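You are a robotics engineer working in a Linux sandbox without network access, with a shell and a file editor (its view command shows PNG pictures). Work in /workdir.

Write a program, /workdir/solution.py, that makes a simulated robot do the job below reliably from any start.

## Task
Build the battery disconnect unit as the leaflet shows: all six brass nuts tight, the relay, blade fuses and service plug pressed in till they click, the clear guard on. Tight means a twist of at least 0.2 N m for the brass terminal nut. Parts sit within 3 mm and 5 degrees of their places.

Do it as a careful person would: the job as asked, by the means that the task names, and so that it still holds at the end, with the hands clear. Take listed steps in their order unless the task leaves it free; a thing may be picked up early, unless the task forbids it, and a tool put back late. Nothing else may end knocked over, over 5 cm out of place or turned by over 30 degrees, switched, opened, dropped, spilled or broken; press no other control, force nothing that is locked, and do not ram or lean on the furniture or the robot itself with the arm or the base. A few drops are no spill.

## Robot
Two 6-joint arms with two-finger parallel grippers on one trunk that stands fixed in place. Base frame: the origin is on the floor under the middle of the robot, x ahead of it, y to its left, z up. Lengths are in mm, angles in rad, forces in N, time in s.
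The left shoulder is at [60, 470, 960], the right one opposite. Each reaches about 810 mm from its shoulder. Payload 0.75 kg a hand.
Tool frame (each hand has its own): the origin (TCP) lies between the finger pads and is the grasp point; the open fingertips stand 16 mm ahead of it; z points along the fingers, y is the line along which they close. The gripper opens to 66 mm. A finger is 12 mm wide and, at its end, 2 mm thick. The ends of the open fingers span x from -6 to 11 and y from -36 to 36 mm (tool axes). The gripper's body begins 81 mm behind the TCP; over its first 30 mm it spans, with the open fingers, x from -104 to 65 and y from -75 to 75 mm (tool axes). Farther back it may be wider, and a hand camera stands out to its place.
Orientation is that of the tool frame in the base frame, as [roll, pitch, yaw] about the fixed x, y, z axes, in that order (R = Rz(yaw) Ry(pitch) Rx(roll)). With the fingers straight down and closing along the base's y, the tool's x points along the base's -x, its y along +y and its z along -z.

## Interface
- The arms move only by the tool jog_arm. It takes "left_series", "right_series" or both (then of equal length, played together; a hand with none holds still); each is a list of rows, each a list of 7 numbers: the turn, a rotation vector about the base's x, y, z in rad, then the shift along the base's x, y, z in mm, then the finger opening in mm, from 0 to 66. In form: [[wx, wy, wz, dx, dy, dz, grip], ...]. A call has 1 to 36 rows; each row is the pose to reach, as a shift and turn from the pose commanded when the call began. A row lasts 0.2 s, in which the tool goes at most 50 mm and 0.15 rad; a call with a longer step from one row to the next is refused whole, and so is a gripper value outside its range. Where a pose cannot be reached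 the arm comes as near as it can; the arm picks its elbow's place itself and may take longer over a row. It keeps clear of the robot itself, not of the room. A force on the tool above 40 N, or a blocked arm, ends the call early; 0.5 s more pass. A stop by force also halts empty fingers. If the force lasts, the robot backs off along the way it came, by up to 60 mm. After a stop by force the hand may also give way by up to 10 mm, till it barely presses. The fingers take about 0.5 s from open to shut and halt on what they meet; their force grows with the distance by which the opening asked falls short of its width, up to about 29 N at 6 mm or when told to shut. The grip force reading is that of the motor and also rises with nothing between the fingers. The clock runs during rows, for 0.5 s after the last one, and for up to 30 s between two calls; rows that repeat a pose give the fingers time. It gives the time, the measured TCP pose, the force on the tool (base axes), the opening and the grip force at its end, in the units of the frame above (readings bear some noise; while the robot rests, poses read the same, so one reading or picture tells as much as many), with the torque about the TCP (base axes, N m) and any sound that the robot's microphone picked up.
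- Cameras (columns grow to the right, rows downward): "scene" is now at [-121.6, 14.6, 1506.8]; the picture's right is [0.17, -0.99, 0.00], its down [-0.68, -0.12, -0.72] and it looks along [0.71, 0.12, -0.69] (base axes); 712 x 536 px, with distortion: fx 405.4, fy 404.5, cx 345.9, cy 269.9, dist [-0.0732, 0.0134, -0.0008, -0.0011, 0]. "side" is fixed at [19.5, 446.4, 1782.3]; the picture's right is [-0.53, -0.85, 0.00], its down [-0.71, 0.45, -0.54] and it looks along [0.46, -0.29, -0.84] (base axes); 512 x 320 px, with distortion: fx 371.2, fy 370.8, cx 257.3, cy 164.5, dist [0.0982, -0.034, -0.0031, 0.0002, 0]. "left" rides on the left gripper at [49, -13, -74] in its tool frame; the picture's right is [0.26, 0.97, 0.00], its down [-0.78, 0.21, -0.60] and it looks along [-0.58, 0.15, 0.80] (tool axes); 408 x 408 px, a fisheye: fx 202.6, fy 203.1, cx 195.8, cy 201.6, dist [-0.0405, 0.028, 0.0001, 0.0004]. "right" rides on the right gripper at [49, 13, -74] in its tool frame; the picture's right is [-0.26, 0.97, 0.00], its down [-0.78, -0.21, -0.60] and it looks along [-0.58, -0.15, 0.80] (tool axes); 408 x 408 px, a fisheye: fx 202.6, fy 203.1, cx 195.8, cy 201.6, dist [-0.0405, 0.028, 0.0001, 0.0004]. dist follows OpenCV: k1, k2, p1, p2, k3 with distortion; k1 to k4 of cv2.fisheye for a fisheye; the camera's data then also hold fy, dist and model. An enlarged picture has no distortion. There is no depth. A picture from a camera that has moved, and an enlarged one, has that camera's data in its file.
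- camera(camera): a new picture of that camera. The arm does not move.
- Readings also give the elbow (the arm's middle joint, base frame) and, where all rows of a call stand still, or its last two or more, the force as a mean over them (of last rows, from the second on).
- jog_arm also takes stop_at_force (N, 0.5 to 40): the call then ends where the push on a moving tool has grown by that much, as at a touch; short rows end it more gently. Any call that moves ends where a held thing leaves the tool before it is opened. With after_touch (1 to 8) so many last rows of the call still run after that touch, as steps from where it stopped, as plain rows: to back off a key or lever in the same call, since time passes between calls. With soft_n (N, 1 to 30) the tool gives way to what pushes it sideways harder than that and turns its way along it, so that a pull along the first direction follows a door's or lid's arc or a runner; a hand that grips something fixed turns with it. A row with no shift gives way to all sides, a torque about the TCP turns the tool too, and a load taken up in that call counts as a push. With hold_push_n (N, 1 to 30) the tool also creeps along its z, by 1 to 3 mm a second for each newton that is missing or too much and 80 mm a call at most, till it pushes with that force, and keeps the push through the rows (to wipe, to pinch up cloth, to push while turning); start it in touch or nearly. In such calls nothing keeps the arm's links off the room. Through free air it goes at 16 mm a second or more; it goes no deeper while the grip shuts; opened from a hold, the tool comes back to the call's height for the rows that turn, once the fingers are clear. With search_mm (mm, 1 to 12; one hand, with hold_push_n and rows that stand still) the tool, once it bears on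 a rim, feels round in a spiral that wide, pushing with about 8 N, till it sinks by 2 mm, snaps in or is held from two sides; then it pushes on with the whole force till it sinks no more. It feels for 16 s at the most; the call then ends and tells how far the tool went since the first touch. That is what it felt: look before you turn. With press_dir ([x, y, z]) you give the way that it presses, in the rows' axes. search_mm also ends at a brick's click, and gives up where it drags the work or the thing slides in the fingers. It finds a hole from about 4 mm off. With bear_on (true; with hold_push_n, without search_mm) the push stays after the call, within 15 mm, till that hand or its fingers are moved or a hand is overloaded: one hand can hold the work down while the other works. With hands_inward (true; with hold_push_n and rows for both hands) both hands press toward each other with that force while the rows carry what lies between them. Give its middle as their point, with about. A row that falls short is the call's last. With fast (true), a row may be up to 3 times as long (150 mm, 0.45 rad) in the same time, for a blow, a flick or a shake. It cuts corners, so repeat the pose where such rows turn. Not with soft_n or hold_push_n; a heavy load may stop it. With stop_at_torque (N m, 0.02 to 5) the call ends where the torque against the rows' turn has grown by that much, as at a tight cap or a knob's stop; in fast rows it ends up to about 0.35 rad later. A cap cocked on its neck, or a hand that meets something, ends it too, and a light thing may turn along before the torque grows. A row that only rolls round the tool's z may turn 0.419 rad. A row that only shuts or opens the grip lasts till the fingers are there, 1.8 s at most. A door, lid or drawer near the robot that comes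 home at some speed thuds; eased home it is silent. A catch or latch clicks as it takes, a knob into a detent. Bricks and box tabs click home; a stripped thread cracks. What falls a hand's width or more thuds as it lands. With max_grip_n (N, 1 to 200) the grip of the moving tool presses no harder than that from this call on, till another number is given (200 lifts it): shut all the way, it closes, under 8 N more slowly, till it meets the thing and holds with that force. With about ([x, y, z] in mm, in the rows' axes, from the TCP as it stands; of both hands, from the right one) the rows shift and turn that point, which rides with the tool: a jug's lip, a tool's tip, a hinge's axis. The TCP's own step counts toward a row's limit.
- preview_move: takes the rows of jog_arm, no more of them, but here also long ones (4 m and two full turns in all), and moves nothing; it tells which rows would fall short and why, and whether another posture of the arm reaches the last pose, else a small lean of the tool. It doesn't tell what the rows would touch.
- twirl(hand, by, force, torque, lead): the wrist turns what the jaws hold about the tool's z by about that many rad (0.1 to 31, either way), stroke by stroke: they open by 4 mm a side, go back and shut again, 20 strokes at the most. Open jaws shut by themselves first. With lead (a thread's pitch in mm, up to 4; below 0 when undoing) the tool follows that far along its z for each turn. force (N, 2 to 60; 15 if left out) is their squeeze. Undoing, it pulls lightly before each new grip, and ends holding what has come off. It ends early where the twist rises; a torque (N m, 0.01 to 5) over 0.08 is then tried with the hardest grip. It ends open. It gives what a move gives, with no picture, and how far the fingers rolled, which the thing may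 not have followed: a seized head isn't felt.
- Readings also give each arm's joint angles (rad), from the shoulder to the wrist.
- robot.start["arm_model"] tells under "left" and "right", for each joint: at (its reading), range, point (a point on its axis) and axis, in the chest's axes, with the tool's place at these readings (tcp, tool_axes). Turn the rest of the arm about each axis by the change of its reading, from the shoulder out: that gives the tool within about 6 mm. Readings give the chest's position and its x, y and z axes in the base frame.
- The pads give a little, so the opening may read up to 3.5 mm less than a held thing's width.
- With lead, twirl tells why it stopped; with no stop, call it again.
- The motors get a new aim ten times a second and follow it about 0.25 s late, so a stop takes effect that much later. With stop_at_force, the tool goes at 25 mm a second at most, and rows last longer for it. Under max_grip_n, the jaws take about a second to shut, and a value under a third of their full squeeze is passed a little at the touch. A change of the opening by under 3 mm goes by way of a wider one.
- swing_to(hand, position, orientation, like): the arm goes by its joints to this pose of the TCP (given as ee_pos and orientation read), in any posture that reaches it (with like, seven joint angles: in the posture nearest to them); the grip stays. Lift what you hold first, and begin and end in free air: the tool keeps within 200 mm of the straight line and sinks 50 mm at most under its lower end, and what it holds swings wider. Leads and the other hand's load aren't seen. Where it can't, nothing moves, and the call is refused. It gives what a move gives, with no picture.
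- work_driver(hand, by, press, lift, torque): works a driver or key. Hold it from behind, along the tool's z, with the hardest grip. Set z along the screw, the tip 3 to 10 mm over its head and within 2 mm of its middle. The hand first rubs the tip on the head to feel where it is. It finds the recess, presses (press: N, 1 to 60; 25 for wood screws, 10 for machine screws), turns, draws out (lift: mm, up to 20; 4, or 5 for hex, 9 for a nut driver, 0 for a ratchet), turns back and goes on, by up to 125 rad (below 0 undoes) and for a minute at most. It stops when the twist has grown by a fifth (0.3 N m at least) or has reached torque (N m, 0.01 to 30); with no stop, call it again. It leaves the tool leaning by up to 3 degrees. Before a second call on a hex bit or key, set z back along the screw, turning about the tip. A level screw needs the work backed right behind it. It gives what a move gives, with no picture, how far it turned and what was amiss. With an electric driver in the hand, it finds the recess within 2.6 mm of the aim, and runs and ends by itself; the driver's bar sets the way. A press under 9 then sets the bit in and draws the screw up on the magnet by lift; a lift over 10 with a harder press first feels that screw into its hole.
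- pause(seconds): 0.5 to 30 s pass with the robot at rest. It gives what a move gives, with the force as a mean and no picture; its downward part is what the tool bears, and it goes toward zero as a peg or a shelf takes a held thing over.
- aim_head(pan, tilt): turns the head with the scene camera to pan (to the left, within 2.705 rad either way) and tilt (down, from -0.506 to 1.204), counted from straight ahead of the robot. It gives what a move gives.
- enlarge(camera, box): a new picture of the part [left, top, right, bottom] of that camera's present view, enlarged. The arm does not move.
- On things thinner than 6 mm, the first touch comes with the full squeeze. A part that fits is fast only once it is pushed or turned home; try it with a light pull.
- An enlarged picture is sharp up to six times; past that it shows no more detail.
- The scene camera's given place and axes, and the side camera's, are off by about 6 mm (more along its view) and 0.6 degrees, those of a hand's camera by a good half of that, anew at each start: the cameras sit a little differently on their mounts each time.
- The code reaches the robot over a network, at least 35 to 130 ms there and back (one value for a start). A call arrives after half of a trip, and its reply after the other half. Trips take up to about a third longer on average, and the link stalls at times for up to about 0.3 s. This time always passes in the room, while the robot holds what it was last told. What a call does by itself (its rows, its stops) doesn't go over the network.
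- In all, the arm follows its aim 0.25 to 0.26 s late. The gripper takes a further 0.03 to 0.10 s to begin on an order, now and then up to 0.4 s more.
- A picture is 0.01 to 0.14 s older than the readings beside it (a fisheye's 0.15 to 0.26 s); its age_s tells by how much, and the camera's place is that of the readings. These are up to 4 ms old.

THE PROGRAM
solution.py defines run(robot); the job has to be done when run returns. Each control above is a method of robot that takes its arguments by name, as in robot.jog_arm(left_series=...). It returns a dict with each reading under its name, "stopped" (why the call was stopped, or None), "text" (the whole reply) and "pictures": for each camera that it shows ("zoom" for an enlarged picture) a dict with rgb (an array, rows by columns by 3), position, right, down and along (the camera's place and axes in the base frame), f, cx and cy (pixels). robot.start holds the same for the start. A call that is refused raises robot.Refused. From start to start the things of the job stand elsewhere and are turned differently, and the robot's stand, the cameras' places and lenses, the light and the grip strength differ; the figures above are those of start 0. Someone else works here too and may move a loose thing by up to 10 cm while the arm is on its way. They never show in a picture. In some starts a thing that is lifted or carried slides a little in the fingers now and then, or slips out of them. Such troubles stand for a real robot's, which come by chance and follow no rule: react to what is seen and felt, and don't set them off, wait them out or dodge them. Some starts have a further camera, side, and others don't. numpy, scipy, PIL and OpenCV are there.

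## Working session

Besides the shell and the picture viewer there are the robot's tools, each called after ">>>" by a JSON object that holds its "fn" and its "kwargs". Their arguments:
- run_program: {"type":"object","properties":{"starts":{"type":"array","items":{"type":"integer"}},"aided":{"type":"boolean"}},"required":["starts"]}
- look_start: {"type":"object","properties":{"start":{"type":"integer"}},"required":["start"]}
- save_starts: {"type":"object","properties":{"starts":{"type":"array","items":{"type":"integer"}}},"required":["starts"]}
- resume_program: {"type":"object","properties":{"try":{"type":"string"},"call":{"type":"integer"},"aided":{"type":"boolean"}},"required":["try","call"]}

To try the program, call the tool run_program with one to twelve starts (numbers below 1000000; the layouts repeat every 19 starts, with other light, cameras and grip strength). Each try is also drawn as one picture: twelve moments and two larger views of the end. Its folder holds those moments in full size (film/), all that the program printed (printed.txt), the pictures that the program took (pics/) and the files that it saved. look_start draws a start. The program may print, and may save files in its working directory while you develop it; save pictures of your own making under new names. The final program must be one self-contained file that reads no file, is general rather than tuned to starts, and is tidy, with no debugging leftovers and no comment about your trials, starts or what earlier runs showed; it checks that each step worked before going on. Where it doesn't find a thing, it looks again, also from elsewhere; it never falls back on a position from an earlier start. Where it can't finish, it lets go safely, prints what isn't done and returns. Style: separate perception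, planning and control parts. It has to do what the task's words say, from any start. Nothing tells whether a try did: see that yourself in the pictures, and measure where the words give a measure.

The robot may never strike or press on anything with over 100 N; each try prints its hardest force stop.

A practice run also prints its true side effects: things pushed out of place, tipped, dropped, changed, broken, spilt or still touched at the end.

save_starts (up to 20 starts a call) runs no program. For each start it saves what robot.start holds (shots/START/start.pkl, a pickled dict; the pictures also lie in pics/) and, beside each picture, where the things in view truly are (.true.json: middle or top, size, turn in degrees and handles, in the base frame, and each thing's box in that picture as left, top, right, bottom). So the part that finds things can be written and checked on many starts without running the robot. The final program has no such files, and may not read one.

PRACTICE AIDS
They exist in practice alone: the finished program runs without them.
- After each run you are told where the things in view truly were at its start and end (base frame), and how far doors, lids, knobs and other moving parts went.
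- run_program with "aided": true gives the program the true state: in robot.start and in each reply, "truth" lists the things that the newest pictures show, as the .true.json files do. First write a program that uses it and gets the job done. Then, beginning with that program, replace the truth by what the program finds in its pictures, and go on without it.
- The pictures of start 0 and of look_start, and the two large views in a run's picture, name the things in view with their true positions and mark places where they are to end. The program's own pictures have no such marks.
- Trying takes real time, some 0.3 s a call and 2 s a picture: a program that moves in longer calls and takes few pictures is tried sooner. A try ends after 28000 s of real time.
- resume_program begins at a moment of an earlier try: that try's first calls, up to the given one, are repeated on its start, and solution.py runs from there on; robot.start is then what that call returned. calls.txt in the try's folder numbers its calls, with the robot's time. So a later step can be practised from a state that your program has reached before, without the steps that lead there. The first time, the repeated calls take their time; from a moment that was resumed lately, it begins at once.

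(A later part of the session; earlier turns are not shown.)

```bash
cd /workdir && cat src/i_holds.py src/i_planning.py | cut -c1-260 | head -330
```

```text
from h_sight import *  # build: drop

# ----------------------------------------------------------------------------
# Planning: how each thing can be held, and where it belongs
# ----------------------------------------------------------------------------

PINCH = np.array([3.0, 0.0, 11.0])      # where the pads bear, in the tool frame
HOVER = 42.0                            # a hand comes to a hold, and leaves it, from so far back
LIFT = 30.0                             # a thing is lifted straight up by so much
PITCH = 1.25                            # of the studs' thread
STROKE_STEP = 7.5                       # between the poses of a stroke (degrees)
NUT_OPENING = 34.0                      # how far the fingers open between two strokes

Grip = namedtuple("Grip", "centre axis width cost", defaults=[0.0])
# depth: how far the thing sinks in from where it first meets the chassis; sights: where it does so; entered: the depth that shows it is in.
Place = namedtuple("Place", "name kind pose depth sights entered clicks", defaults=[2.5, False])
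# pick: the tool's pose in the thing's frame as the fingers shut; hold: the same once the thing has turned to the fingers.
Move = namedtuple("Move", "thing arm pick hold width opening goal final")


def around(axis, start, degrees):
    return [rot_exp(axis * a * DEG) @ start for a in degrees]


GRIPS = {
    CONTACTOR: [Grip((0, 0, 38), axis, 41.4, 2 * axis[0] ** 2) for axis in around(UP, Y_AXIS, (0, -18, 18, -34, 34))]
    + [Grip((0, 0, z), axis, 41.4, cost) for axis in around(UP, Y_AXIS, range(0, 180, 15)) for z, cost in ((24, 2.0), (14, 4.0))],
    SENSOR: [Grip((0, 0, 2), Y_AXIS, 29.8), Grip((0, 0, 8), X_AXIS, 39.4, 0.8), Grip((0, 0, 0), UP, 22, 0.5)],
    MAIN_FUSE: [Grip((0, 0, 0), axis, 25.8) for axis in around(X_AXIS, Y_AXIS, range(0, 180, 12))] + [Grip((0, 0, z), X_AXIS, 51.6, 2.0) for z in (-11, 11)],
    NUT: [Grip((0, 0, 11.5), axis, 26.8) for axis in around(UP, X_AXIS, range(15, 180, 30))] + [Grip((0, 0, 8), UP, 16, 3.0)],
    BARRIER: [Grip((x, 0, 55), Y_AXIS, 3, abs(x) / 12) for x in (0, -20, 20, -35, 35)],
    RELAY: [Grip((0, 0, 27), axis, 27.7) for axis in (X_AXIS, Y_AXIS)],
    RESISTOR: [Grip((0, 0, 11), Y_AXIS, 13.7), Grip((0, 0, 11), X_AXIS, 47.8, 0.3), Grip((0, 0, 8.7), UP, 17.4, 0.5)],
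    **{kind: [Grip((x, 0, 26), Y_AXIS, 28.7, abs(x) / 8) for x in (0, -2.4, 2.4, -4.4, 4.4)] + [Grip((0, 0, 27), X_AXIS, 7.2, 0.2)]
       + [Grip((x, y, 16.9), UP, 33.8, 3.0 + abs(y) / 4) for x in (-3.6, 3.6) for y in (0, -7, 7)]
       + [Grip((x, 0, z), Y_AXIS, 28.7, 4.0) for x in (-4.4, 4.4) for z in (14, 33)] for kind in BLADE_FUSES},
    GUARD: [Grip((x, 0, 86), Y_AXIS, 16, abs(x) / 20) for x in (0, -14, 14)],
    PLUG: [Grip((0, 0, 48), X_AXIS, 13.8), Grip((0, 0, 48), Y_AXIS, 39.5), Grip((0, 0, 28), Y_AXIS, 47.6, 0.6), Grip((0, 0, 29), X_AXIS, 23.7, 0.3)],
}

RESTS = {
    CONTACTOR: UPRIGHT, SENSOR: UPRIGHT + ON_SIDE, NUT: UPRIGHT + ON_SIDE, BARRIER: [], RELAY: ON_FACE + ON_SIDE, RESISTOR: UPRIGHT + ON_SIDE,
    MAIN_FUSE: [rot_x(a * DEG) for a in range(0, 360, 60)], PLUG: UPRIGHT + ON_FACE, GUARD: UPRIGHT, **{kind: ON_FACE for kind in BLADE_FUSES},
}

BAR_ENDS = np.array([(-47.5, 0, 0), (47.5, 0, 0)])
BARS = [Place("back contactor", CONTACTOR, shift(47.5, POST_Y[1], FLOOR), 15.2, BAR_ENDS + 45 * UP),
        Place("front contactor", CONTACTOR, shift(47.5, POST_Y[0], FLOOR), 15.2, BAR_ENDS + 45 * UP),
        Place("main fuse", MAIN_FUSE, shift(-47.5, POST_Y[1], 64.5), 12.2, BAR_ENDS),
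        Place("current sensor", SENSOR, shift(-47.5, POST_Y[0], 68.3), 12.2, BAR_ENDS - 4 * UP)]
NUTS = [Place(f"{row} {column} nut", NUT, shift(x, y, top - 8.9), 9.8, [6 * UP], 1.3)
        for row, y in zip(("back", "front"), POST_Y[::-1]) for column, x, top in zip(("left", "middle", "right"), POST_X, STUD_TOP)]
PLATE = Place("barrier plate", BARRIER, shift(0, 36, FLOOR), 25.6, [(-108, 0, 0), (108, 0, 0)])
SMALL_PARTS = [Place("relay", RELAY, shift(-26, SOCKET_Y, 20.7), 10.8, [4 * UP], clicks=True),
               Place("resistor", RESISTOR, shift(-92.1, SOCKET_Y, FLOOR), 10.4, [(-30, 0, 0), (30, 0, 0)])]
SMALL_PARTS += [Place(kind.name, kind, shift(x, SOCKET_Y, 19.5), 12, [4 * UP], clicks=True) for kind, x in zip(BLADE_FUSES, FUSE_X.values())]
COVER = Place("guard", GUARD, shift(0, 36, FLOOR), 9.8, [(x, y, 10) for x in (-127, 127) for y in (-67, 67)])
SERVICE = Place("service plug", PLUG, shift(108, SOCKET_Y, 19.5), 16, [6 * UP], clicks=True)
PLACES = [*BARS, *NUTS, PLATE, *SMALL_PARTS, COVER, SERVICE]

PALM_POINTS = {side: shape.skin(12.0) for side, shape in PALM_SHAPES.items()}
FINGER_POINTS = FINGER_SHAPES[1].skin(5.0)
FINGER_MARGINS = (16 - FINGER_POINTS[:, 2]) / 45


def spread(poses, points):
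    """The points as each of the poses carries them."""
    return np.asarray(points, np.float32) @ poses[..., :3, :3].swapaxes(-1, -2).astype(np.float32) + poses[..., None, :3, 3].astype(np.float32)


def finger_frames(tools, openings):
    """The frames in which FINGER_POINTS give the two fingers of each tool."""
    frames = np.array([tools, tools * (1, -1, 1, 1)])
    frames[..., 3] += frames[..., 1] * np.asarray(openings)[..., None] / 2
    return frames


def backed(tools, by=HOVER):
    """Poses of the tool, drawn back along its fingers."""
    return tools @ shift(z=-by)


def clear_of(shape, tools, openings):
    """For each pose of the tool in a shape's frame: whether the hand keeps out of the shape."""
    parts = [*spread(finger_frames(tools, openings), FINGER_POINTS), *(spread(tools, points) for points in PALM_POINTS.values())]
    return np.array([shape.gap(points, 1.0).min() > 0 for points in np.concatenate(parts, 1)], bool)


def askew(tools, yaw, lean):
    """Poses of the tool, turned about their pinch: about the upright, and so that one finger goes lower than the other."""
    axes, result = unit(np.cross(tools[:, :3, 1], UP)), tools.copy()
    result[:, :3, :3] = rot_z(yaw * DEG) @ Rotation.from_rotvec(axes * lean * DEG).as_matrix() @ tools[:, :3, :3]
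    result[:, :3, 3] += (tools - result)[:, :3, :3] @ PINCH + 0.1 * abs(lean) * UP
    return result


class Holds:
    """The ways to hold a kind of thing: poses of the tool in the thing's frame, with the width between the fingers and a cost."""

    def __init__(self, kind):
        holds = []
        for grip in GRIPS[kind]:
            start = -UP if abs(grip.axis[2]) < 1e-6 else X_AXIS
            for z, y in itertools.product(around(grip.axis, start, np.arange(0, 360, 7.5)), (grip.axis, -grip.axis)):
                R = np.c_[np.cross(y, z), y, z]
                holds.append((make_pose(R, grip.centre - R @ PINCH), grip.width, grip.cost))
        poses, widths, costs = (np.array(column) for column in zip(*holds))
        clear = clear_of(kind.shape, poses, widths + 2)
        self.poses, self.widths, self.costs = poses[clear], widths[clear], costs[clear]


def from_above(tools):
    """Which poses of the tool point downward enough, with the fingers side by side."""
    return (tools[..., 2, 2] < -math.cos(56 * DEG)) & (np.abs(tools[..., 2, 1]) < math.sin(33 * DEG))


def slant_cost(tools):
    return (np.arccos(np.clip(-tools[..., 2, 2], -1, 1)) / (42 * DEG)) ** 2 + (tools[..., 2, 1] / 0.33) ** 2


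def posture_cost(arm, tools, lift=LIFT):
    """How awkward it is for the arm to hold its tool at these poses; inf where it can't, or can't lift it from there."""
    q = arm.model.solve(tools)
    slack = np.minimum(joint_slack(q), joint_slack(arm.model.solve(shift(z=lift) @ tools)))
    cost = slant_cost(tools) + 1.2 * np.exp(-np.abs(slack) / 0.05) + (np.maximum(0, BENT + 0.25 - q[..., 2]) / 0.3) ** 2
    return np.where(slack > 0.012, cost, np.inf)


class Relief:
    """The height of what stands on the bench, in cells of 1 mm, and the same grown sideways: it tells how far points keep from it."""

    CORNER, SIZE = np.array([150, -780], np.float32), (720, 1560)
    RADII = (0, 1, 2, 3, 5, 8, 14, 24, 40)

    def __init__(self, bodies, bench_z):
        height = np.full(self.SIZE[::-1], bench_z, np.float32)
        pieces = [apply(body.pose, piece.points) for body in bodies for piece in body.shape.pieces if piece.face is None]
        for points in sorted(pieces, key=lambda points: points[:, 2].max()):
            outline = cv2.convexHull(np.round(16 * (points[:, :2] - self.CORNER)).astype(np.int32))
            cv2.fillConvexPoly(height, outline, points[:, 2].max(), shift=4)
        self.grown = {0: height}
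        for radius in range(1, self.RADII[-1] + 1):
            height = cv2.dilate(height, cv2.getStructuringElement(cv2.MORPH_CROSS if radius % 2 else cv2.MORPH_RECT, (3, 3)))
            if radius in self.RADII:
                self.grown[radius] = height

    def cells(self, points):
        x, y = (np.clip(points[..., k] - self.CORNER[k] + 0.5, 0, self.SIZE[k] - 1).astype(np.int32) for k in (0, 1))
        return y * self.SIZE[0] + x

    def gap(self, poses, points, limit, margins=0.0):
        """For each pose: the least gap, less its margin, of the points that it carries; up to limit, and below 0 for a touch."""
        least = []
        for some in np.array_split(poses.reshape(-1, 4, 4), poses.size // 8000 + 1):
            carried = spread(some, points)
            cells, z = self.cells(carried).ravel(), carried[..., 2].ravel()
            gaps, near = np.full(len(z), -np.inf, np.float32), slice(None)
            for radius in self.RADII[min(np.searchsorted(self.RADII, limit + np.max(margins)), len(self.RADII) - 1)::-1]:
                gaps[near] = np.maximum(gaps[near], np.minimum(radius, z[near] - self.grown[radius].ravel()[cells[near]]))
                near = np.arange(len(z))[near][gaps[near] < radius]
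            least.append((gaps.reshape(len(some), len(points)) - margins).min(1, initial=limit))
        return np.concatenate(least).reshape(poses.shape[:-2])

    def palm_gap(self, arm, tools, limit):
        return self.gap(tools, PALM_POINTS[arm.side], limit, 4.0)

    def finger_gap(self, tools, openings, limit):
        return self.gap(finger_frames(tools, openings), FINGER_POINTS, limit, FINGER_MARGINS).min(0)

    def hand_gap(self, arm, tools, openings, limit):
        return np.minimum(self.palm_gap(arm, tools, limit), self.finger_gap(tools, openings, limit))

    def access(self, arm, tools, widths, plays):
        """What it costs to bring open fingers to these poses, inf where there is no room, and how wide they then open."""
        tools = shift(z=1.2) @ tools
        palm = np.minimum(self.palm_gap(arm, tools, 3.0), self.palm_gap(arm, backed(tools), 3.0))
        costs, openings = [], np.array([np.minimum(WIDEST, widths + 2 * play) for play in plays])
        shut = self.finger_gap(tools, widths + 3, 0.0) > -1.0
        for play, opening in zip(plays, openings):
            gap = np.minimum(palm, self.finger_gap(tools, opening, 3.0))
            costs.append(np.where(shut & (gap > 0.4), 0.3 * (3 - gap) + 0.1 * (plays[0] - play), np.inf))
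        return np.min(costs, 0), np.choose(np.argmin(costs, 0), openings)

    def room(self, points):
        """How far points lie from any thing or step of the ground."""
        level = self.grown[0]
        free = (self.grown[1] < level + 1) & (level < level.min() + MAT + 1)
        return cv2.distanceTransform(free.astype(np.uint8), cv2.DIST_L2, 3).ravel()[self.cells(points)]
from i_holds import *  # build: drop
from scipy.optimize import linear_sum_assignment  # build: import

# ----------------------------------------------------------------------------
# Planning: moves, regrasps and ways that keep clear of everything
# ----------------------------------------------------------------------------

# For each arm and hold: what it costs, how wide the fingers open for it, and the tool's pose.
Ways = namedtuple("Ways", "costs openings tools")
NO_PLAN = np.inf, None


def lies_in(thing, zone):
    return zone.shape.gap(apply(thing.pose, thing.shape.skin(5.0)), 1).min() < 0


class Planner:
    REGRASP = 3.0       # the cost of setting a thing down and taking it anew
    DEAR = 14.0         # a plan that costs more is worth a wider search

    def __init__(self, world, arms):
        self.world, self.arms = world, arms
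        self.holds = functools.cache(Holds)

    def relief(self, without=(), more=()):
        return Relief(self.world.bodies(without) + self.world.furniture + list(more), self.world.bench_z)

    def _ways(self, kind, tools, relief, plays, lift=LIFT):
        """The ways to bring a hand to these poses, one for each of a kind's holds. plays: how far off the fingers may stand."""
        holds, ways = self.holds(kind), Ways(*np.full((2, len(self.arms), len(tools)), np.inf), np.array([tools] * len(self.arms)))
        for arm, costs, openings in zip(self.arms, ways.costs, ways.openings):
            usable = from_above(tools)
            costs[usable] = posture_cost(arm, tools[usable], lift) + holds.costs[usable] / 2
            usable = np.isfinite(costs)
            extra, openings[usable] = relief.access(arm, tools[usable], holds.widths[usable], plays)
            costs[usable] += extra
        return ways

    def _starts(self, thing, relief, shunned, skewed):
        """The ways to take the thing where it lies, also askew if so told; those like a shunned move cost more."""
        holds = self.holds(thing.kind)
        best = self._ways(thing.kind, thing.pose @ holds.poses, relief, (6.0, 3.0))
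        yaws = (0,) if thing.kind.level else (0, -15, 15, -30, 30)
        for yaw, lean in list(itertools.product(yaws, (0, -10, 10, -20, 20)))[1:] if skewed else ():
            ways = self._ways(thing.kind, askew(thing.pose @ holds.poses, yaw, lean), relief, (9.0, 6.0))
            ways.costs[:] += 1 + math.hypot(yaw, lean) / 10
            better = ways.costs < best.costs
            better[better] = clear_of(thing.shape, inverse(thing.pose) @ ways.tools[better], ways.openings[better] - 3)
            for old, new in zip(best, ways):
                old[better] = new[better]
        for move in (move for move in shunned if move.thing is thing):
            a = self.arms.index(move.arm)
            best.costs[a, np.einsum("ij,hij->h", (thing.pose @ move.pick)[:3, :3], best.tools[a, :, :3, :3]) > 2.85] += 4
        return best

    def ends(self, place, chassis, relief):
        """For each arm and hold: what it costs to put a thing into its place with the chassis at this pose, and by which of its turns."""
        goals = np.array([chassis @ place.pose @ make_pose(turn) for turn in place.kind.turns])
        costs = np.array([self._ways(place.kind, T @ self.holds(place.kind).poses, relief, (3.0,), place.depth + 15).costs for T in goals])
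        return 1.3 * costs.min(0), goals[costs.argmin(0)]

    def _at_rest(self, kind, R):
        """For each arm and hold: about what it costs on the bare bench, when a thing lies turned by R."""
        holds, costs = self.holds(kind), np.full((len(self.arms), len(self.holds(kind).poses)), np.inf)
        tools = shift(500, 0, self.world.bench_z) @ self._lying(kind, R) @ holds.poses
        usable, bare = from_above(tools), Relief([], self.world.bench_z)
        for arm, row in zip(self.arms, costs):
            row[usable] = holds.costs[usable] / 2 + bare.access(arm, tools[usable], holds.widths[usable], (4.5,))[0]
        return costs, slant_cost(tools)

    def _with_regrasp(self, kind, ends):
        """The costs of ends, where the same arm may set the thing down once more on the way."""
        options = [ends]
        for R in RESTS[kind]:
            there = sum(self._at_rest(kind, R))
            options.append(there + (there + ends).min(1, keepdims=True) + self.REGRASP + 1)
        return np.min(options, 0)

    def _move(self, thing, starts, way, goal, final):
        holds, (a, h) = self.holds(thing.kind), np.unravel_index(way, starts.costs.shape)
        return Move(thing, self.arms[a], inverse(thing.pose) @ starts.tools[a, h], holds.poses[h], holds.widths[h], starts.openings[a, h], goal, final)

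    def _chain(self, thing, place, shunned, ignored=()):
        """The cost of the cheapest chain of moves that takes the thing to its place, and the first of them."""
        relief = self.relief([thing, *ignored])
        ends, goals = self.ends(place, self.world.chassis.pose, relief)
        for skewed in (False, True):
            starts = self._starts(thing, relief, shunned, skewed)
            direct = starts.costs + ends
            best = direct.min(), self._move(thing, starts, direct.argmin(), goals.reshape(-1, 4, 4)[direct.argmin()], True)
            for regrasps in (1, 2):
                if best[0] > regrasps * (self.REGRASP + 2):
                    onward = ends if regrasps == 1 else self._with_regrasp(thing.kind, ends)
                    cost, move = self._to_rest(thing, starts, onward, bound=best[0] - self.REGRASP)
                    best = (cost + self.REGRASP, move) if move else best
            if best[0] < self.DEAR:
                break
        return best if best[0] < np.inf else NO_PLAN

    def next_move(self, thing, place, shunned=()):
        """The next move toward having the thing in its place, which may be to take another one out of the way; or None."""
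        cost, move = self._chain(thing, place, shunned)
        self.cost = cost  # build: drop
        if cost > self.DEAR:
            centres = np.array([thing.middle(), apply(self.world.chassis.pose @ place.pose, thing.shape.middle)])
            apart = {other: np.linalg.norm(centres - other.middle(), axis=1).min() for other in self.world.things if other is not thing and not other.place}
            near = sorted((other for other in apart if apart[other] < 170 + other.shape.radius), key=apart.get)
            for count in range(1, len(near) + 1):
                if self._chain(thing, place, shunned, near[:count])[0] < cost - 2 * self.REGRASP:
                    zones = [Body(Shape([drum(x, y, span(self.world.bench_z, 2 * FLOOR), 320, "clear")]), np.eye(4)) for x, y, _ in centres]
                    return self.aside(near[count - 1], zones, shunned) or move
        return move or self.aside(thing, (), shunned)

    def aside(self, thing, keep_off, shunned, onward=None):
        """A move that sets the thing down somewhere else with room, or None."""
        relief, best = self.relief([thing]), NO_PLAN
        for skewed in (False, True):
            if best[0] > self.DEAR:
                best = self._to_rest(thing, self._starts(thing, relief, shunned, skewed), onward, keep_off)
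        return best[1]

    def _to_rest(self, thing, starts, onward, keep_off=(), bound=np.inf):
        """The cost of the cheapest move, under bound, that sets the thing down, and that move. onward: what it then costs to go on with each arm and hold."""
        relief, best = self.relief([thing] * (onward is not None), keep_off), NO_PLAN
        for rank, R in enumerate(self._faces(thing)):
            cost, way, rest = self._by_rest(thing, R, relief, starts.costs + 0.5 * (rank > 0), onward, min(bound, best[0]))
            if rest is not None:
                best = cost, self._move(thing, starts, way, rest, False)
        return best

    def putting_costs(self, arm, poses, anyhow=False):
        """What it costs the arm to put what it holds, as it holds it, at each of these poses; anyhow: only how far it is from being able to."""
        tools = poses @ inverse(arm.held.grasp)
        gaps = self.relief([arm.held.thing]).hand_gap(arm, shift(z=2) @ tools, arm.width() + 7, 1.0)
        if anyhow:
            return -np.minimum(joint_slack(arm.model.solve(tools)), 0.3) - gaps / 20
        return posture_cost(arm, tools, 20) + np.where(gaps > -2, 1 - gaps, np.inf)

    def put_away(self, arm, keep_off=()):
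        """A pose in which the arm can set down what it holds, or None."""
        thing, best = arm.held.thing, NO_PLAN
        for R in self._faces(thing):
```

```bash
cd /workdir && cat src/i_holds.py src/i_planning.py | tail -n +331; cat dev/rig.py
```

```text
            poses, costs = self._rests(thing, R, self.relief([thing], keep_off), [[arm]])
            costs += self.putting_costs(arm, poses)
            if costs.min(initial=np.inf) < best[0]:
                best = costs.min(), poses[costs.argmin()]
        return best[1]

    def off_the_ground(self, thing, tool, opening):
        """The tool's pose at a thing, raised a little if the fingertips would else touch something."""
        poses = np.array([shift(z=z) @ tool for z in np.arange(0, 3.1, 0.5)])
        gaps = self.relief([thing]).finger_gap(poses, opening, 0.7)
        return poses[np.argmax(gaps > gaps.max() - 0.05)]

    def allotment(self, chassis):
        """Which loose thing goes to which empty place, by the places' names, so that the ways are short."""
        filled, result = [thing.place.name for thing in self.world.things if thing.place], {}
        for kind in PARTS:
            places = [place for place in PLACES if place.kind is kind and place.name not in filled]
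            things = [thing for thing in self.world.of_kind(kind) if not thing.place]
            places = places[:len(things)]
            far = np.array([norm(thing.middle() - (chassis @ place.pose)[:3, 3]) for place in places for thing in things])
            result.update({places[p].name: things[t] for p, t in zip(*linear_sum_assignment(far.reshape(len(places), len(things)) ** 2))})
        return result

    @staticmethod
    def _faces(thing):
        """The ways in which the thing can lie, the nearest to its present one first."""
        faces = sorted(RESTS[thing.kind], key=lambda R: -R[2] @ thing.pose[2, :3])
        return faces if not faces or faces[0][2] @ thing.pose[2, :3] > 0.8 else [levelled(thing.pose[:3, :3])] + faces

    @staticmethod
    def _lying(kind, R):
        """The pose in which a thing turned by R rests on the origin."""
        return make_pose(R, -np.r_[(R @ kind.shape.middle)[:2], (kind.shape.hull @ R[2]).min()])

    def _rests(self, thing, R, relief, reachers, most=900):
        """Poses in which the thing, turned by R and any yaw, would lie level and clear, and their costs. reachers: lists of arms, of which one each should be near."""
        spots = apply(self.world.bench, np.stack(np.meshgrid(np.arange(-540, 541, 20.0), np.arange(-180, 201, 20.0), [0.0]), -1).reshape(-1, 3))
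        spots[:, 2], room = self.world.ground(spots), relief.room(spots)
        costs = np.maximum(0, 50 - room) / 30 + np.linalg.norm(spots - thing.middle(), axis=1) / 600 + 0.5 * ~self.world.on_bench(spots, 50)
        far = sum(np.maximum(0, np.min([np.linalg.norm((spots - arm.chain.shoulder)[:, :2], axis=1) for arm in arms], 0) - 500) for arms in reachers)
        chosen = np.array([k for k in np.argsort(costs + far / 60) if room[k] > 18], int)
        turned = np.array([self._lying(thing.kind, rot_z(a * DEG) @ R) for a in range(0, 360, 15)])
        outline = spread(turned, thing.shape.skin(max(6.0, thing.shape.radius / 10)))
        feet = outline[:, outline[0, :, 2] < MAT + 3]
        poses, pose_costs = [], []
        for k in chosen:
            clear = (relief.grown[8].ravel()[relief.cells(outline + spots[k])] < spots[k, 2] + np.maximum(1, outline[..., 2] - 8)).all(1)
            borne = (relief.grown[0].ravel()[relief.cells(1.15 * feet + spots[k])] > spots[k, 2] - 1) & self.world.on_bench(feet + spots[k], 12)
            poses += list(shift(*spots[k]) @ turned[clear & borne.all(1)])
            pose_costs += [costs[k]] * (len(poses) - len(pose_costs))
            if len(poses) > most:
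                break
        return np.array(poses).reshape(-1, 4, 4), np.array(pose_costs)

    def _by_rest(self, thing, R, relief, first, last, bound):
        """The cheapest rest, under bound, at which a hold of those in first gives way to one in last: its cost, that first hold, and its pose."""
        kind, holds, best = thing.kind, self.holds(thing.kind), (bound, None, None)
        (plain, slant), stages = self._at_rest(kind, R), []
        for ways in (first,) if last is None else (first, last):
            options = []
            for arm, costs in zip(self.arms, ways + plain):
                order = [h for h in np.argsort(costs + slant)[:70] if costs[h] + slant[h] < bound]
                options += [(arm, holds.poses[order], costs[order])] if order else []
            if not options:
                return best
            stages.append(options)
        poses, costs = self._rests(thing, R, relief, [[arm for arm, _, _ in options] for options in stages])
        hopes = costs + sum(np.min([(posture_cost(arm, poses[:, None] @ grasps) + own).min(1) for arm, grasps, own in options], 0) for options in stages)
        for k in np.argsort(hopes)[:30]:
            if hopes[k] < best[0] - 0.15:
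                there = self._ways(kind, poses[k] @ holds.poses, relief, (4.5,)).costs
                cost = costs[k] + (first + there).min() + (0 if last is None else (last + there).min())
                if cost < best[0]:
                    best = cost, (first + there).argmin(), poses[k]
        return best

    def chassis_goal(self):
        """Where the arms reach all of the chassis: drawn up to the bench's front edge."""
        corners = apply(inverse(self.world.bench), self.world.chassis.corners())
        return shift(*self.world.bench[:3, 1] * (BENCH_Y[0] - corners[:, 1].min())) @ self.world.chassis.pose

    def foreseen(self, chassis, places):
        """The relief of the bare bench with the chassis at this pose and these places filled."""
        bodies = [Body(CHASSIS.shape, chassis)] + [Body(place.kind.shape, chassis @ place.pose) for place in places]
        return Relief(bodies + self.world.trays + self.world.furniture, self.world.bench_z)

    def staging_move(self, thing, ends, lane, shunned=()):
        """Before the chassis fills the lane, the one place that both arms reach well: a move that takes the thing
        out of the lane, or over to the arm that has to fit it. None if there is no need or no way."""
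        onward = self._with_regrasp(thing.kind, ends)
        if lies_in(thing, lane):
            return self.aside(thing, [lane], shunned, onward) or self.aside(thing, [lane], shunned)
        near, fitting = self._starts(thing, self.relief([thing]), (), False).costs.min(1), ends.min(1)
        near = near if near.min() < np.inf else np.array([norm(thing.middle() - arm.chain.shoulder) / 10 for arm in self.arms])
        if (near + fitting).min() > near.min() + fitting.min() + 4.5:
            onward[fitting.argmax()] = np.inf
            return self.aside(thing, (), shunned, onward)
        return None

    def lane(self, goal):
        """The room that the chassis needs on its way to goal."""
        corners = np.vstack([apply(T, CHASSIS.shape.hull * (1.06, 1.06, 1)) for T in (self.world.chassis.pose, goal)])
        outline = cv2.boxPoints(cv2.minAreaRect(corners[:, :2].astype(np.float32)))
        return Body(Shape([Piece([(*xy, self.world.bench_z + z) for xy in outline for z in (-5, FLOOR)], "clear")]), np.eye(4))

    def tow_holds(self, goal):
        """Poses in which the two hands hold a post each, well apart, and can draw the chassis to goal."""
        chassis, options = self.world.chassis, []
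        others = [piece for piece in chassis.shape.pieces if piece.points[:, 2].max() < 45 and piece.points[:, 2].min() < FLOOR + 1]
        turns = np.array([rot_z(yaw * DEG) @ rot_y(tilt * DEG) @ rot_x(math.pi) for yaw in range(0, 360, 10) for tilt in range(-45, 46, 5)])
        posts = [Body(Shape([drum(x, y, (FLOOR, STUD_TOP[0]), 24.3, "white")]), chassis.pose) for x in POST_X for y in POST_Y]
        for post in posts:
            relief, centre = self.relief([chassis], [Body(Shape(others), chassis.pose)] + [p for p in posts if p is not post]), post.middle()
            tools = np.array([make_pose(R, centre - 3 * UP - R @ PINCH) for R in turns])
            row = []
            for arm in self.arms:
                costs = posture_cost(arm, tools) + posture_cost(arm, goal @ inverse(chassis.pose) @ tools)
                costs += (np.maximum(0, 1.6 - arm.model.solve(tools)[:, 2]) / 0.25) ** 2 + np.where(relief.hand_gap(arm, tools, 36, 3.0) > 2, 0, np.inf)
                row.append((costs.min(), tools[costs.argmin()], centre))
            options.append(row)
        pairs = [(left[0] + right[0] + max(0, 180 - (left[2] - right[2])[1]) / 30, left[1], right[1])
                 for (left, _), (_, right) in itertools.permutations(options, 2) if (left[2] - right[2])[1] > 55]
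        cost, *tools = min(pairs, key=lambda pair: pair[0])
        if cost == np.inf:
            raise Trouble("the hands can't get hold of the chassis")
        return tools

    def strokes(self, nut, centre):
        """The best way to turn a nut whose place is at this point: the arm, and the tool's poses through a stroke, about the point."""
        relief, best, yaws = self.relief([nut]), (np.inf, None, None), np.array([make_pose(rot_z(a * DEG)) for a in np.arange(0, -720, -STROKE_STEP)])
        for arm, tilt in itertools.product(self.arms, np.array([0, 10, -10, 17, -17, 24, -24, 31, -31, 38, -38, 45, -45]) * DEG):
            R = rot_y(tilt) @ rot_x(math.pi)
            poses = yaws @ make_pose(R, (0, 0, 12) - R @ PINCH)
            q, high = (arm.model.solve(shift(*centre + z * UP) @ poses) for z in (0, 12))
            usable = (np.minimum(joint_slack(q), joint_slack(high)) > 0.03) & (high[:, 2] > 0.8)
            usable[1:] &= np.abs(np.diff(q[:, 5])) < 1
            usable[usable] = relief.hand_gap(arm, shift(*centre) @ poses[usable] @ shift(PINCH[0] * (tilt == 0)), NUT_OPENING, 3.0) > 0.4
            for first, last in np.flatnonzero(np.diff(np.r_[False, usable, False])).reshape(-1, 2):
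                cost = (10 / max(last - first - 1, 0.1) + (0.4 if tilt == 0 else 1)) * (1 + tilt ** 2)
                if last - first > 2 and cost < best[0]:
                    best = cost, arm, poses[first:last]
        if best[1] is None:
            raise Trouble("no arm has room to turn the nut")
        return best[1:]

    @staticmethod
    def lifted(arm, q, height, drawn_in=0):
        """A posture like q with the tool at least so high, and drawn in toward the shoulder by so much, or as the arm's length needs."""
        T = arm.model.pose(q)
        inward = unit((arm.chain.shoulder - T[:3, 3]) * (1, 1, 0))
        for pull in range(drawn_in, 200, 10):
            result = arm.model.solve(shift(*pull * inward + max(0, height - T[2, 3]) * UP) @ T)
            if joint_slack(result) > min(0.02, joint_slack(q) - 0.01) and result[2] > BENT and abs(result[5] - q[5]) < 1:
                return result
        return q

    def route(self, arm, goal, opening, held=None):
        """Joint waypoints from where the arm is to the posture goal, as low as is clear."""
        start, relief, best = arm.joints(), self.relief(held[:1] if held else ()), (-np.inf, None)
        lowest = max(arm.model.pose(q)[2, 3] for q in (start, goal))
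        for rise, pull in [(None, 0)] + sorted(itertools.product((0, 30, 60, 100, 150, 210), (0, 60, 120)), key=sum):
            ups = [self.lifted(arm, q, lowest + rise, by) for q, by in ((start, 0), (start, pull), (goal, pull), (goal, 0)) if rise is not None]
            samples, way = [start], [0.0]
            for corner in ups + [goal]:
                step = arm.chain.jacobian((samples[-1] + corner) / 2) @ (corner - samples[-1])
                length = norm(step[:3]) + 100 * norm(step[3:])
                count = math.ceil(length / 10)
                samples += list(np.linspace(samples[-1], corner, count + 1)[1:])
                way += list(np.linspace(way[-1], way[-1] + length, count + 1)[1:])
            tools, way = np.array([arm.model.pose(q) for q in samples]), np.array(way)
            gaps = relief.hand_gap(arm, tools, opening, 14.0)
            if held:
                gaps = np.minimum(gaps, relief.gap(tools @ held[1], held[0].shape.skin(6.0), 14.0))
            spare = (gaps - np.minimum(12.0, np.minimum(gaps[0] - 3 + way / 12, gaps[-1] - 3 + (way[-1] - way) / 12))).min()
            best = max(best, (spare, samples[1:] or [goal]), key=lambda option: option[0])
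            if spare >= 0:
                break
        if best[0] < -9:
            raise Trouble(f"no clear way for the {arm.side} arm")
        return best[1]

    def lookouts(self, arm, target, count=60):
        """Postures, well clear of everything, from which the hand's camera sees a point."""
        random, tools = np.random.default_rng(0), []
        for _ in range(3000):
            point = target + (random.uniform(-220, 20), -arm.chain.sign * random.uniform(-60, 260), random.uniform(100, 150))
            heading = math.atan2(*(point - arm.chain.shoulder)[1::-1]) + random.uniform(-0.9, 0.9)
            T = make_pose(tool_axes(random.uniform(0, 0.9), heading, random.uniform(-math.pi, math.pi)), point)
            tools += [T] * bool(unit(apply(inverse(T @ arm.model.mount()), target))[2] > 0.85)
        tools = np.array(tools)
        q = arm.model.solve(tools)
        return list(q[(joint_slack(q) > 0.08) & (q[:, 2] > BENT - 0.1) & (self.relief().hand_gap(arm, tools, WIDEST, 36.0) > 30)][:count])
"""helpers for experiments with the real modules"""
import sys,pickle,time,os,glob,io
sys.path[:0]=['/workdir/dev','/workdir/src','/workdir/tmp']
try:
    from k_job import *
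except ModuleNotFoundError:
    from j_skills import *
from viz import overlay,label,sheet,plot
np.set_printoptions(precision=2,suppress=True,linewidth=200)
K=np.r_[1,1,1,57.3,57.3,57.3]
def things(r):
    t=r['truth']; return t['things'] if isinstance(t,dict) else t
def _named():
    N={}
    for k in [CHASSIS,*TRAYS,*PARTS]: N['kind '+k.name]=k; N['shape '+k.name]=k.shape
    for p in PLACES: N['place '+p.name]=p
    N['none']=None; N['deck']=DECK; N['leaflet']=LEAFLET; N['tub']=TUB
    return N
class _P(pickle.Pickler):
    def persistent_id(self,o): return 'none' if isinstance(o,(Fit,Picture)) else self.ids.get(id(o))
class _U(pickle.Unpickler):
    def persistent_load(self,n): return self.named[n]
def checkpoint(w,tag):
    for t in w.world.things+[w.world.chassis]: t.debug=None
    w.eyes.last=None
    N=_named(); N['robot']=w.link.robot; N['holds']=w.planner.holds
    with open(f'ck_{w.link.calls:04d}_{tag}.pkl','wb') as f:
        p=_P(f); p.ids={id(v):k for k,v in N.items() if v is not None}; p.dump(w)
def restore(robot,path):
    w=_restore(robot,path)
    for a in w.arms: a.way=np.where(a.way>0,1.,-1.)
    w.link.__dict__.setdefault("sounds",[])
    return w
def _restore(robot,path):
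    path=sorted(glob.glob(path if path[0]=='/' else '/workdir/runs/'+path))[-1]
    with open(path,'rb') as f:
        u=_U(f); u.named=_named(); u.named['robot']=robot; u.named['holds']=functools.cache(Holds); w=u.load()
    if robot is not None and 'left_ee_pos' in robot.start:
        d=max(norm(np.array(robot.start[s+'_ee_pos'])-w.link.readings[s+'_ee_pos']) for s in SIDES)
        if d>0.3: print('RESTORE differs',d)
    return w
_n=[0]
def show(fit,tag,size=360,bodies=None):
    """saves the overlays of a fit"""
    ims=[]
    for pic in dict.fromkeys(p for p,b in fit.pairs):
        bs=[b for p,b in fit.pairs if p is pic]
        ims.append(label(overlay(pic,bs,fit.scene(pic),size,'all',most=500),tag+' '+' '.join('%.2f/%d'%fit.quality(b,pic) for b in bs[:3])))
    _n[0]+=1; cv2.imwrite(f'f{_n[0]:03d}_{tag.split()[0]}.jpg',np.hstack(ims)[...,::-1])
def snap(pics,tag,size=400):
    ims=[label(cv2.resize(p.rgb,(int(size*p.size[0]/p.size[1]),size),interpolation=cv2.INTER_AREA),tag) for p in pics]
    _n[0]+=1; cv2.imwrite(f'f{_n[0]:03d}_{tag.split()[0]}.jpg',np.hstack(ims)[...,::-1])
def keep_scene(pic,eyes):
    _n[0]+=1; k=1400/pic.size[0]; im=cv2.resize(np.minimum(pic.rgb,255).astype(np.uint8),None,fx=k,fy=k,interpolation=cv2.INTER_AREA)
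    for t in eyes.world.things:
        cv2.polylines(im,[cv2.convexHull((pic.project(t.corners())*k).astype(np.int32))],True,(0,255,255) if t.place else (255,0,255),1)
    cv2.imwrite(f'f{_n[0]:03d}_stock.jpg',im[...,::-1])
def start_number(): return int(os.getcwd().split('start')[-1])
def go(w):
    import resource,traceback
    try: w.run()
    except Exception: traceback.print_exc(file=sys.stdout); print('CRASH')
    print('rss',resource.getrusage(0).ru_maxrss//1024,'cpu %.0f'%time.process_time()); print('\n'*3+' '*2500)

# ---- logging of moves (dev only)
LOG=[]
def _patch():
    follow,confirm=Arm.follow,Arm.confirm
    def f(s,targets,opening=None,**o):
        q0=s.joints(); held=s.held; r=None
        try:
            r=follow(s,targets,opening,**o); return r
        finally:
            LOG.append(dict(call=s.link.calls,side=s.side,q0=q0,target=np.array(targets[-1]),n=len(targets),command=np.array(s.command),way=s.way.copy(),q=s.joints(),held=held and held.thing.kind.name,
                grasp=held and held.grasp,force=s.force(),stop=r,who=[sys._getframe(k).f_code.co_name for k in (1,2,3)]))
    def c(s,T,within):
        d=difference(T,s.pose())
        if norm(d[:3])>min(within,3.0): print('   miss',sys._getframe(1).f_code.co_name,sys._getframe(2).f_code.co_name,d*K,'q',s.joints(),'dq',1e3*(s.model.solve(T)-s.joints()),'way',s.way,'F',s.force())
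        return confirm(s,T,within)
    Arm.follow,Arm.confirm=f,c
_patch()
_go=go
def go(w):
    _go(w); pickle.dump(LOG,open('log.pkl','wb'))
```

```bash
cd /workdir && cat src/f_world.py
```

```text
from e_search import *  # build: drop

# ----------------------------------------------------------------------------
# Perception: what stands where on the bench
# ----------------------------------------------------------------------------
# The bench's frame lies midway between the two mats: x to the right, y to the back.

USUAL_BENCH_Z = 740.0
TRAY_X = (-305.0, 305.0)
BENCH_X, BENCH_Y = (-610.0, 600.0), (-214.0, 350.0)
LEAFLET = Shape([box((-212, 212), (y, y + 9), (1.73 * (y - 168), 1.73 * (y - 159)), "white", edges=False) for y in range(168, 330, 8)])
TUB = Shape([box((595, 900), (60, 400), (0, 130), "white", edges=False)])
DECK = Shape([box((0, 208), (-780, 780), (0, 892), "clear", edges=False)])      # the robot's own, in the base frame, with the berth that the arms give it


def stitched(tiles, wide):
    """One picture out of enlarged parts of the picture wide, each brought to its brightness."""
    f = float(np.median([t["f"] for t in tiles]))
    corners = np.array([(np.array([(0, 0), t["rgb"].shape[1::-1]]) - (t["cx"], t["cy"])) * f / t["f"] for t in tiles])
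    low, size = corners[:, 0].min(0), (corners[:, 1].max(0) - corners[:, 0].min(0)).astype(int)
    rgb, whole = np.zeros((size[1], size[0], 3), np.uint16), Picture(wide)
    for tile in tiles:
        part = Picture(tile)
        grid = np.stack(np.meshgrid(*(np.linspace(10, n - 10, 30) for n in part.size)), -1)
        there = whole.project(part.pose[:3, 3] + 1000 * part.rays(grid)).reshape(grid.shape)
        gain = np.median((whole.sample(there) + 1) / (part.sample(grid, 4) + 1), (0, 1))
        scale = f / tile["f"]
        warp = np.c_[np.eye(2) * scale, -low - 0.5 - part.centre * scale]
        cv2.warpAffine(np.maximum(part.rgb * gain, 1).astype(np.uint16), warp, tuple(size), dst=rgb,
                       flags=cv2.INTER_CUBIC, borderMode=cv2.BORDER_TRANSPARENT)
    return dict(tiles[0], rgb=rgb, f=f, fy=f * tiles[0].get("fy", tiles[0]["f"]) / tiles[0]["f"], cx=-low[0], cy=-low[1])


class World:
    """The bench and the things on it."""

    def __init__(self):
        self.bench_z = USUAL_BENCH_Z
        self.head = self.bench = self.chassis = None
        self.trays, self.furniture, self.things, self.ghosts = [], [], [], []

    def bodies(self, without=()):
        return [b for b in [self.chassis, *self.trays, *self.things] if b is not None and b not in without]

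    def move_chassis(self, pose):
        for thing in self.things:
            if thing.place:
                thing.pose = pose @ inverse(self.chassis.pose) @ thing.pose
        self.chassis.pose = pose

    def of_kind(self, kind):
        return [thing for thing in self.things if thing.kind is kind]

    def ground(self, points):
        """The height of the bench, a mat or the chassis' plate under each point."""
        z = np.full(points.shape[:-1], self.bench_z)
        for body, height in [(tray, MAT) for tray in self.trays] + [(self.chassis, FLOOR)] * (self.chassis is not None):
            local = apply(inverse(body.pose), points)[..., :2]
            z[(np.abs(local) < body.shape.bounds[1, :2]).all(-1)] = self.bench_z + height
        return z

    def over_chassis(self, thing):
        return self.ground(thing.middle()[None])[0] > self.bench_z + MAT

    def on_bench(self, points, margin=0.0):
        x, y = np.moveaxis(apply(inverse(self.bench), points)[..., :2], -1, 0)
        return (x > BENCH_X[0] + margin) & (x < BENCH_X[1] - margin) & (y > BENCH_Y[0] + margin) & (y < BENCH_Y[1] - margin)

    def lowered(self, shape, T, ray):
        """The pose slid along ray till the shape rests on the ground."""
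        points = apply(T, shape.points)
        return shift(*ray * (points[:, 2] - self.ground(points)).min() / max(-ray[2], 0.2)) @ T

    def lay_out(self, picture):
        """Finds the chassis and the mats in the head's picture, and corrects the camera's pose so that they lie level."""
        self.head, colouring = picture.frame, Colouring(picture, self.bench_z)
        x, y, _ = np.moveaxis(colouring.level(self.bench_z, 4), -1, 0)
        logs = colouring.logs[::4, ::4][(x > 380) & (x < 650) & (np.abs(y) < 560) & colouring.valid[::4, ::4]]
        light = logs.mean(1)
        colouring.balance(np.median(logs[(light > np.percentile(light, 78)) & (light < np.percentile(light, 92))], 0))
        self.bench = self._find_mats(colouring)
        self.trays = [Thing(kind, self.bench @ shift(x)) for kind, x in zip(TRAYS, TRAY_X)]
        found = self.candidates(colouring, CHASSIS)
        if not found:
            return None
        self.chassis = found[0][1].expect((3, 3, 25), (1.0 * DEG, 1.0 * DEG, 2 * DEG))
        Fit([(picture, self.chassis)], [self.chassis], [self.chassis], 1500).run((4, 2, 1), search=True)
        seen = self.chassis.pose
        level = make_pose(rot_z(yaw_of(seen)), seen[:3, 3])
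        picture.frame.pose = level @ inverse(seen) @ picture.frame.pose
        self.chassis.pose, self.bench_z = level, level[2, 3]
        self.bench = self._find_mats(colouring)
        for tray, x in zip(self.trays, TRAY_X):
            tray.pose = self.bench @ shift(x)
            Fit([(picture, tray)], [tray.expect((5, 5, 0.5), (1e-3, 1e-3, 1.5 * DEG))], self.bodies(), 800).run((6, 3, 2), search=True)
        bodies = [body.expect((2, 2, 0.02), (1e-5, 1e-5, DEG), make_pose(rot_z(yaw_of(body.pose)), [*body.pose[:2, 3], self.bench_z]))
                  for body in self.bodies()]
        Fit([(picture, body) for body in bodies], [picture.frame.expect(2, 0.2 * DEG)] + bodies, bodies, 2000).run((2, 1))
        left, right = (tray.pose[:3, 3] for tray in self.trays)
        self.bench = make_pose(rot_z(math.atan2(*(right - left)[1::-1])), (left + right) / 2)
        self.furniture = [Body(LEAFLET, self.bench), Body(TUB, self.bench), Body(DECK, np.eye(4))]
        return self.chassis

    def _find_mats(self, colouring):
        """The bench's frame: where two dark rectangles lie in light surroundings."""
        cell, best = 4.0, (-np.inf, None)
        u, v = np.meshgrid(np.arange(-470, 471, cell), np.arange(-190, 191, cell))
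        beyond = np.maximum(np.abs(np.abs(u) - TRAY_X[1]) - 140, np.abs(v) - 165)
        kernel = (((beyond < 0) & (beyond > -20)) * 1.0 - ((beyond > 0) & (beyond < 20))).astype(np.float32)
        dark = np.clip(-colouring.light / 0.4, 0, 1) * 2 - 1
        dark = (dark * colouring.valid * (colouring.saturation < 0.12)).astype(np.float32)
        x, y = np.meshgrid(np.arange(-720, 721, cell), np.arange(-400, 401, cell))
        for yaw in np.arange(-110, -69, 2) * DEG:
            T = make_pose(rot_z(yaw), (530, 0, self.bench_z))
            cells = colouring.picture.project(apply(T, np.stack([x, y, np.full_like(x, MAT)], -1))) / colouring.stride
            match = cv2.matchTemplate(cv2.remap(dark, cells.astype(np.float32), None, cv2.INTER_LINEAR), kernel, cv2.TM_CCORR)
            row, column = np.unravel_index(match.argmax(), match.shape)
            if match.max() > best[0]:
                best = match.max(), T @ shift(x[row, column] - u[0, 0], y[row, column] - v[0, 0])
        return best[1]

    def coloured(self, picture, others):
        """The picture's colouring, balanced where the bench or a mat should show, with what others account for set aside."""
        colouring = Colouring(picture, self.bench_z)
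        some = np.s_[::5, ::5]
        ground, logs = colouring.level(self.bench_z, 5).reshape(-1, 3), colouring.logs[some].reshape(-1, 3)
        eye = picture.pose[:3, 3]
        _, material, index = cast_rays(self.bodies() + self.furniture + others, eye, unit(ground - eye))
        mat = material == MATERIAL["mat"]
        plain = (mat | (index < 0) & self.on_bench(ground, 10)) & colouring.valid[some].ravel()
        logs = (logs + 0.5 * mat[:, None])[plain] if plain.sum() > 20 else logs
        colouring.balance(np.median(logs, 0) + np.percentile(logs.mean(1), 60) - np.median(logs.mean(1)))
        for body in others:
            colouring.claim(body)
        return colouring

    def candidates(self, colouring, kind, others=(), near=None):
        """Likely things of a kind in the picture, as (merit, thing), the best first. near: (point, distance) to which the search keeps."""
        lifted = colouring.level(self.bench_z + MAT + kind.plain.middle[2], 4)
        x, y = np.moveaxis(apply(inverse(self.bench), lifted)[..., :2], -1, 0)
        allowed = self.on_bench(lifted, -15) & ((np.abs(x) > 214) | (y < 165))
        if near:
            allowed &= np.linalg.norm((lifted - near[0])[..., :2], axis=-1) < near[1]
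        allowed = cv2.resize(allowed.astype(np.uint8), colouring.valid.shape[::-1], interpolation=cv2.INTER_NEAREST) > 0
        found = []
        for seed in colouring.seeds(kind, allowed, 4 if near else 2 * kind.count + 8):
            search = self.search_at(colouring, kind, seed)
            poses = search.run(1 + kind.level, UPRIGHT)
            poses += [] if kind.level else search.run(2, ON_FACE + ON_SIDE) + search.run(3, UPRIGHT + ON_FACE + ON_SIDE + [rot_x(math.pi)], True)
            guesses = [T for T, mean in poses if mean > 0.15 or kind is CHASSIS]
            if guesses:
                found.append(self.best_of(kind, guesses, [colouring.picture], list(others), search))
        return sorted(found, key=lambda f: -f[0])

    def search_at(self, colouring, kind, pixel):
        floor_z = self.bench_z if kind is CHASSIS else float(self.ground(colouring.picture.on_level(pixel, self.bench_z + 15))[0])
        return Search(colouring, kind, pixel, floor_z)

    def best_of(self, kind, guesses, pictures, others, search=None):
        """Fits each guess, the best one's look-alikes, and the nearest poses of rest. Gives the merit of the best, and it as a thing."""
        judge = functools.partial(self._judge, kind, pictures, others, search)
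        tried = [judge(T) for T in guesses]
        _, merit, best = max(tried, key=lambda t: t[0])
        if (merit > 0.08 or self._by_hand(pictures, best.pose)) and not kind.level:
            tried += [judge(T) for T in kind.look_alikes(best.pose)]
            for _, _, thing in sorted(tried, key=lambda t: -t[0])[:2]:
                R = thing.pose[:3, :3]
                axis = R[:, np.abs(R[2]).argmax()]
                if abs(axis[2]) > math.cos(28 * DEG):
                    tried.append(judge(turned_about(thing.pose, rotation_between(axis * np.sign(axis[2]), UP), thing.middle()), True))
        return max(tried, key=lambda t: t[0])[1:]

    @staticmethod
    def _by_hand(pictures, T):
        return norm(pictures[-1].pose[:3, 3] - T[:3, 3]) < 450

    def _judge(self, kind, pictures, others, search, start, resting=False):
        """Fits a guess to the pictures' edges. Gives its rank among other guesses, its merit, and the thing."""
        thing, fit, by_hand = Thing(kind, start), None, self._by_hand(pictures, start)
        grounded = kind is not CHASSIS and (resting or not by_hand)
        tilt, yaw = (2 * DEG, 3 * DEG) if kind.level else (1.5 * DEG if resting else 10 * DEG, 10 * DEG)
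        for searching, steps in ((True, (1.8, 0.9) if kind.level or by_hand else (0.9,)), (False, (0.6, 0.25) if by_hand else (0.9, 0.3))):
            ray = unit(thing.middle() - (pictures[-1] if grounded else self.head).pose[:3, 3])
            if grounded:
                thing.pose = self.lowered(kind.shape, thing.pose, ray)
            thing.expect((4, 4, 0.5 if grounded and by_hand else 4), (tilt, tilt, yaw), make_pose(start[:3, :3], thing.pose[:3, 3]) if resting else None)
            thing.weight[:3, :3] -= np.outer(ray, ray) * (1 / 4 ** 2 - 1 / 10 ** 2) * (not grounded)
            fit = Fit([(picture, thing) for picture in pictures], [thing], others + [thing], 250).run(steps, searching, thing.middle())
        if grounded and not by_hand:
            thing.pose = self.lowered(kind.shape, thing.pose, ray)
        quality = np.mean([share for share, count in (fit.quality(picture=picture) for picture in pictures) if count > 10] or [0])
        mean, area = search.mean_evidence(thing.pose) if search else (0.6, 1)
        merit = quality * min(1, quality / 0.35) ** 2 * max(mean, 0) * self._plausible(thing)
        odds = (1.1 if resting else 1) * (0.55 if thing.pose[2, 2] < -0.6 and kind is not MAIN_FUSE else 1) * (1 if self._stays(thing, others) else 0.6)
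        thing.debug = quality, mean, fit  # build: drop
        return quality * merit * area ** 0.5 * odds, merit, thing

    def _stays(self, thing, others):
        """Whether a thing would stay as it lies: on a broad side, or against something."""
        up = np.abs(thing.pose[2, :3])
        if up[0] < 0.2 if thing.kind is MAIN_FUSE else (up[0] if thing.kind in BLADE_FUSES else up.max()) > 0.975:
            return True
        points = apply(thing.pose, thing.shape.skin(4.0))
        points = points[points[:, 2] > self.ground(points) + 4]
        return any(body.shape.gap(apply(inverse(body.pose), points), 3).min(initial=3) < 2.5 for body in others)

    def _plausible(self, thing):
        """Near 1 round the kit; less toward the back of the bench, and for a thing that would stick in the leaflet."""
        x, y, _ = apply(inverse(self.bench), thing.corners()).T
        sunk = max(0, (y - LEAFLET.bounds[0, 1] - 8)[np.abs(x) < 205].max(initial=0)) * (thing.kind is not GUARD)
        return math.exp(-0.5 * (max(0, y.mean() - 230) / 70) ** 2 - 0.5 * (sunk / 8) ** 2)

    def shows(self, picture, thing, others):
        """Whether the picture shows a thing where it is believed to be."""
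        seen = Thing(thing.kind, thing.pose).expect(1.5, 2 * DEG)
        quality = Fit([(picture, seen)], [seen], others + [seen], 250).run((1.2, 0.6, 0.3), at=seen.middle()).quality()[0]
        print("   shows", thing.kind.name, "%.2f" % quality) if quality < 0.45 else None  # build: drop
        return quality > 0.25

    def evidence(self, colouring, thing):
        pixel = colouring.picture.project(apply(thing.pose, thing.kind.plain.middle))
        return self.search_at(colouring, thing.kind, pixel).mean_evidence(thing.pose)[0]

    def forget(self, thing):
        """Drops a thing that is not where it was believed to be. Its like at that spot is trusted less from now on."""
        self.things.remove(thing)
        self.ghosts.append(thing)

    def find(self, picture, kinds, others=(), near=None):
        """Seeks the things of these kinds that are missing, and adds those that it finds."""
        known = self.bodies() + list(others)
        colouring, found = self.coloured(picture, known), []
        for least in (0.3, 0.2, 0.12):
            for kind in (kind for kind in kinds if len(self.of_kind(kind)) < kind.count):
                for merit, thing in self.candidates(colouring, kind, known, near):
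                    merit *= 0.7 ** sum(ghost.kind is kind and norm(ghost.middle() - thing.middle()) < 10 for ghost in self.ghosts)
                    found += [(merit, max(0.1, self.evidence(colouring, thing)), thing)] if merit > 0.12 else []
            for merit, evidence, thing in sorted(found, key=lambda c: -c[0] * c[2].shape.radius ** 0.5):
                if len(self.of_kind(thing.kind)) < thing.kind.count and merit * self.evidence(colouring, thing) / evidence > least:
                    self.things.append(thing)
                    known.append(thing)
                    colouring.claim(thing)
                    thing.round = least  # build: drop
```

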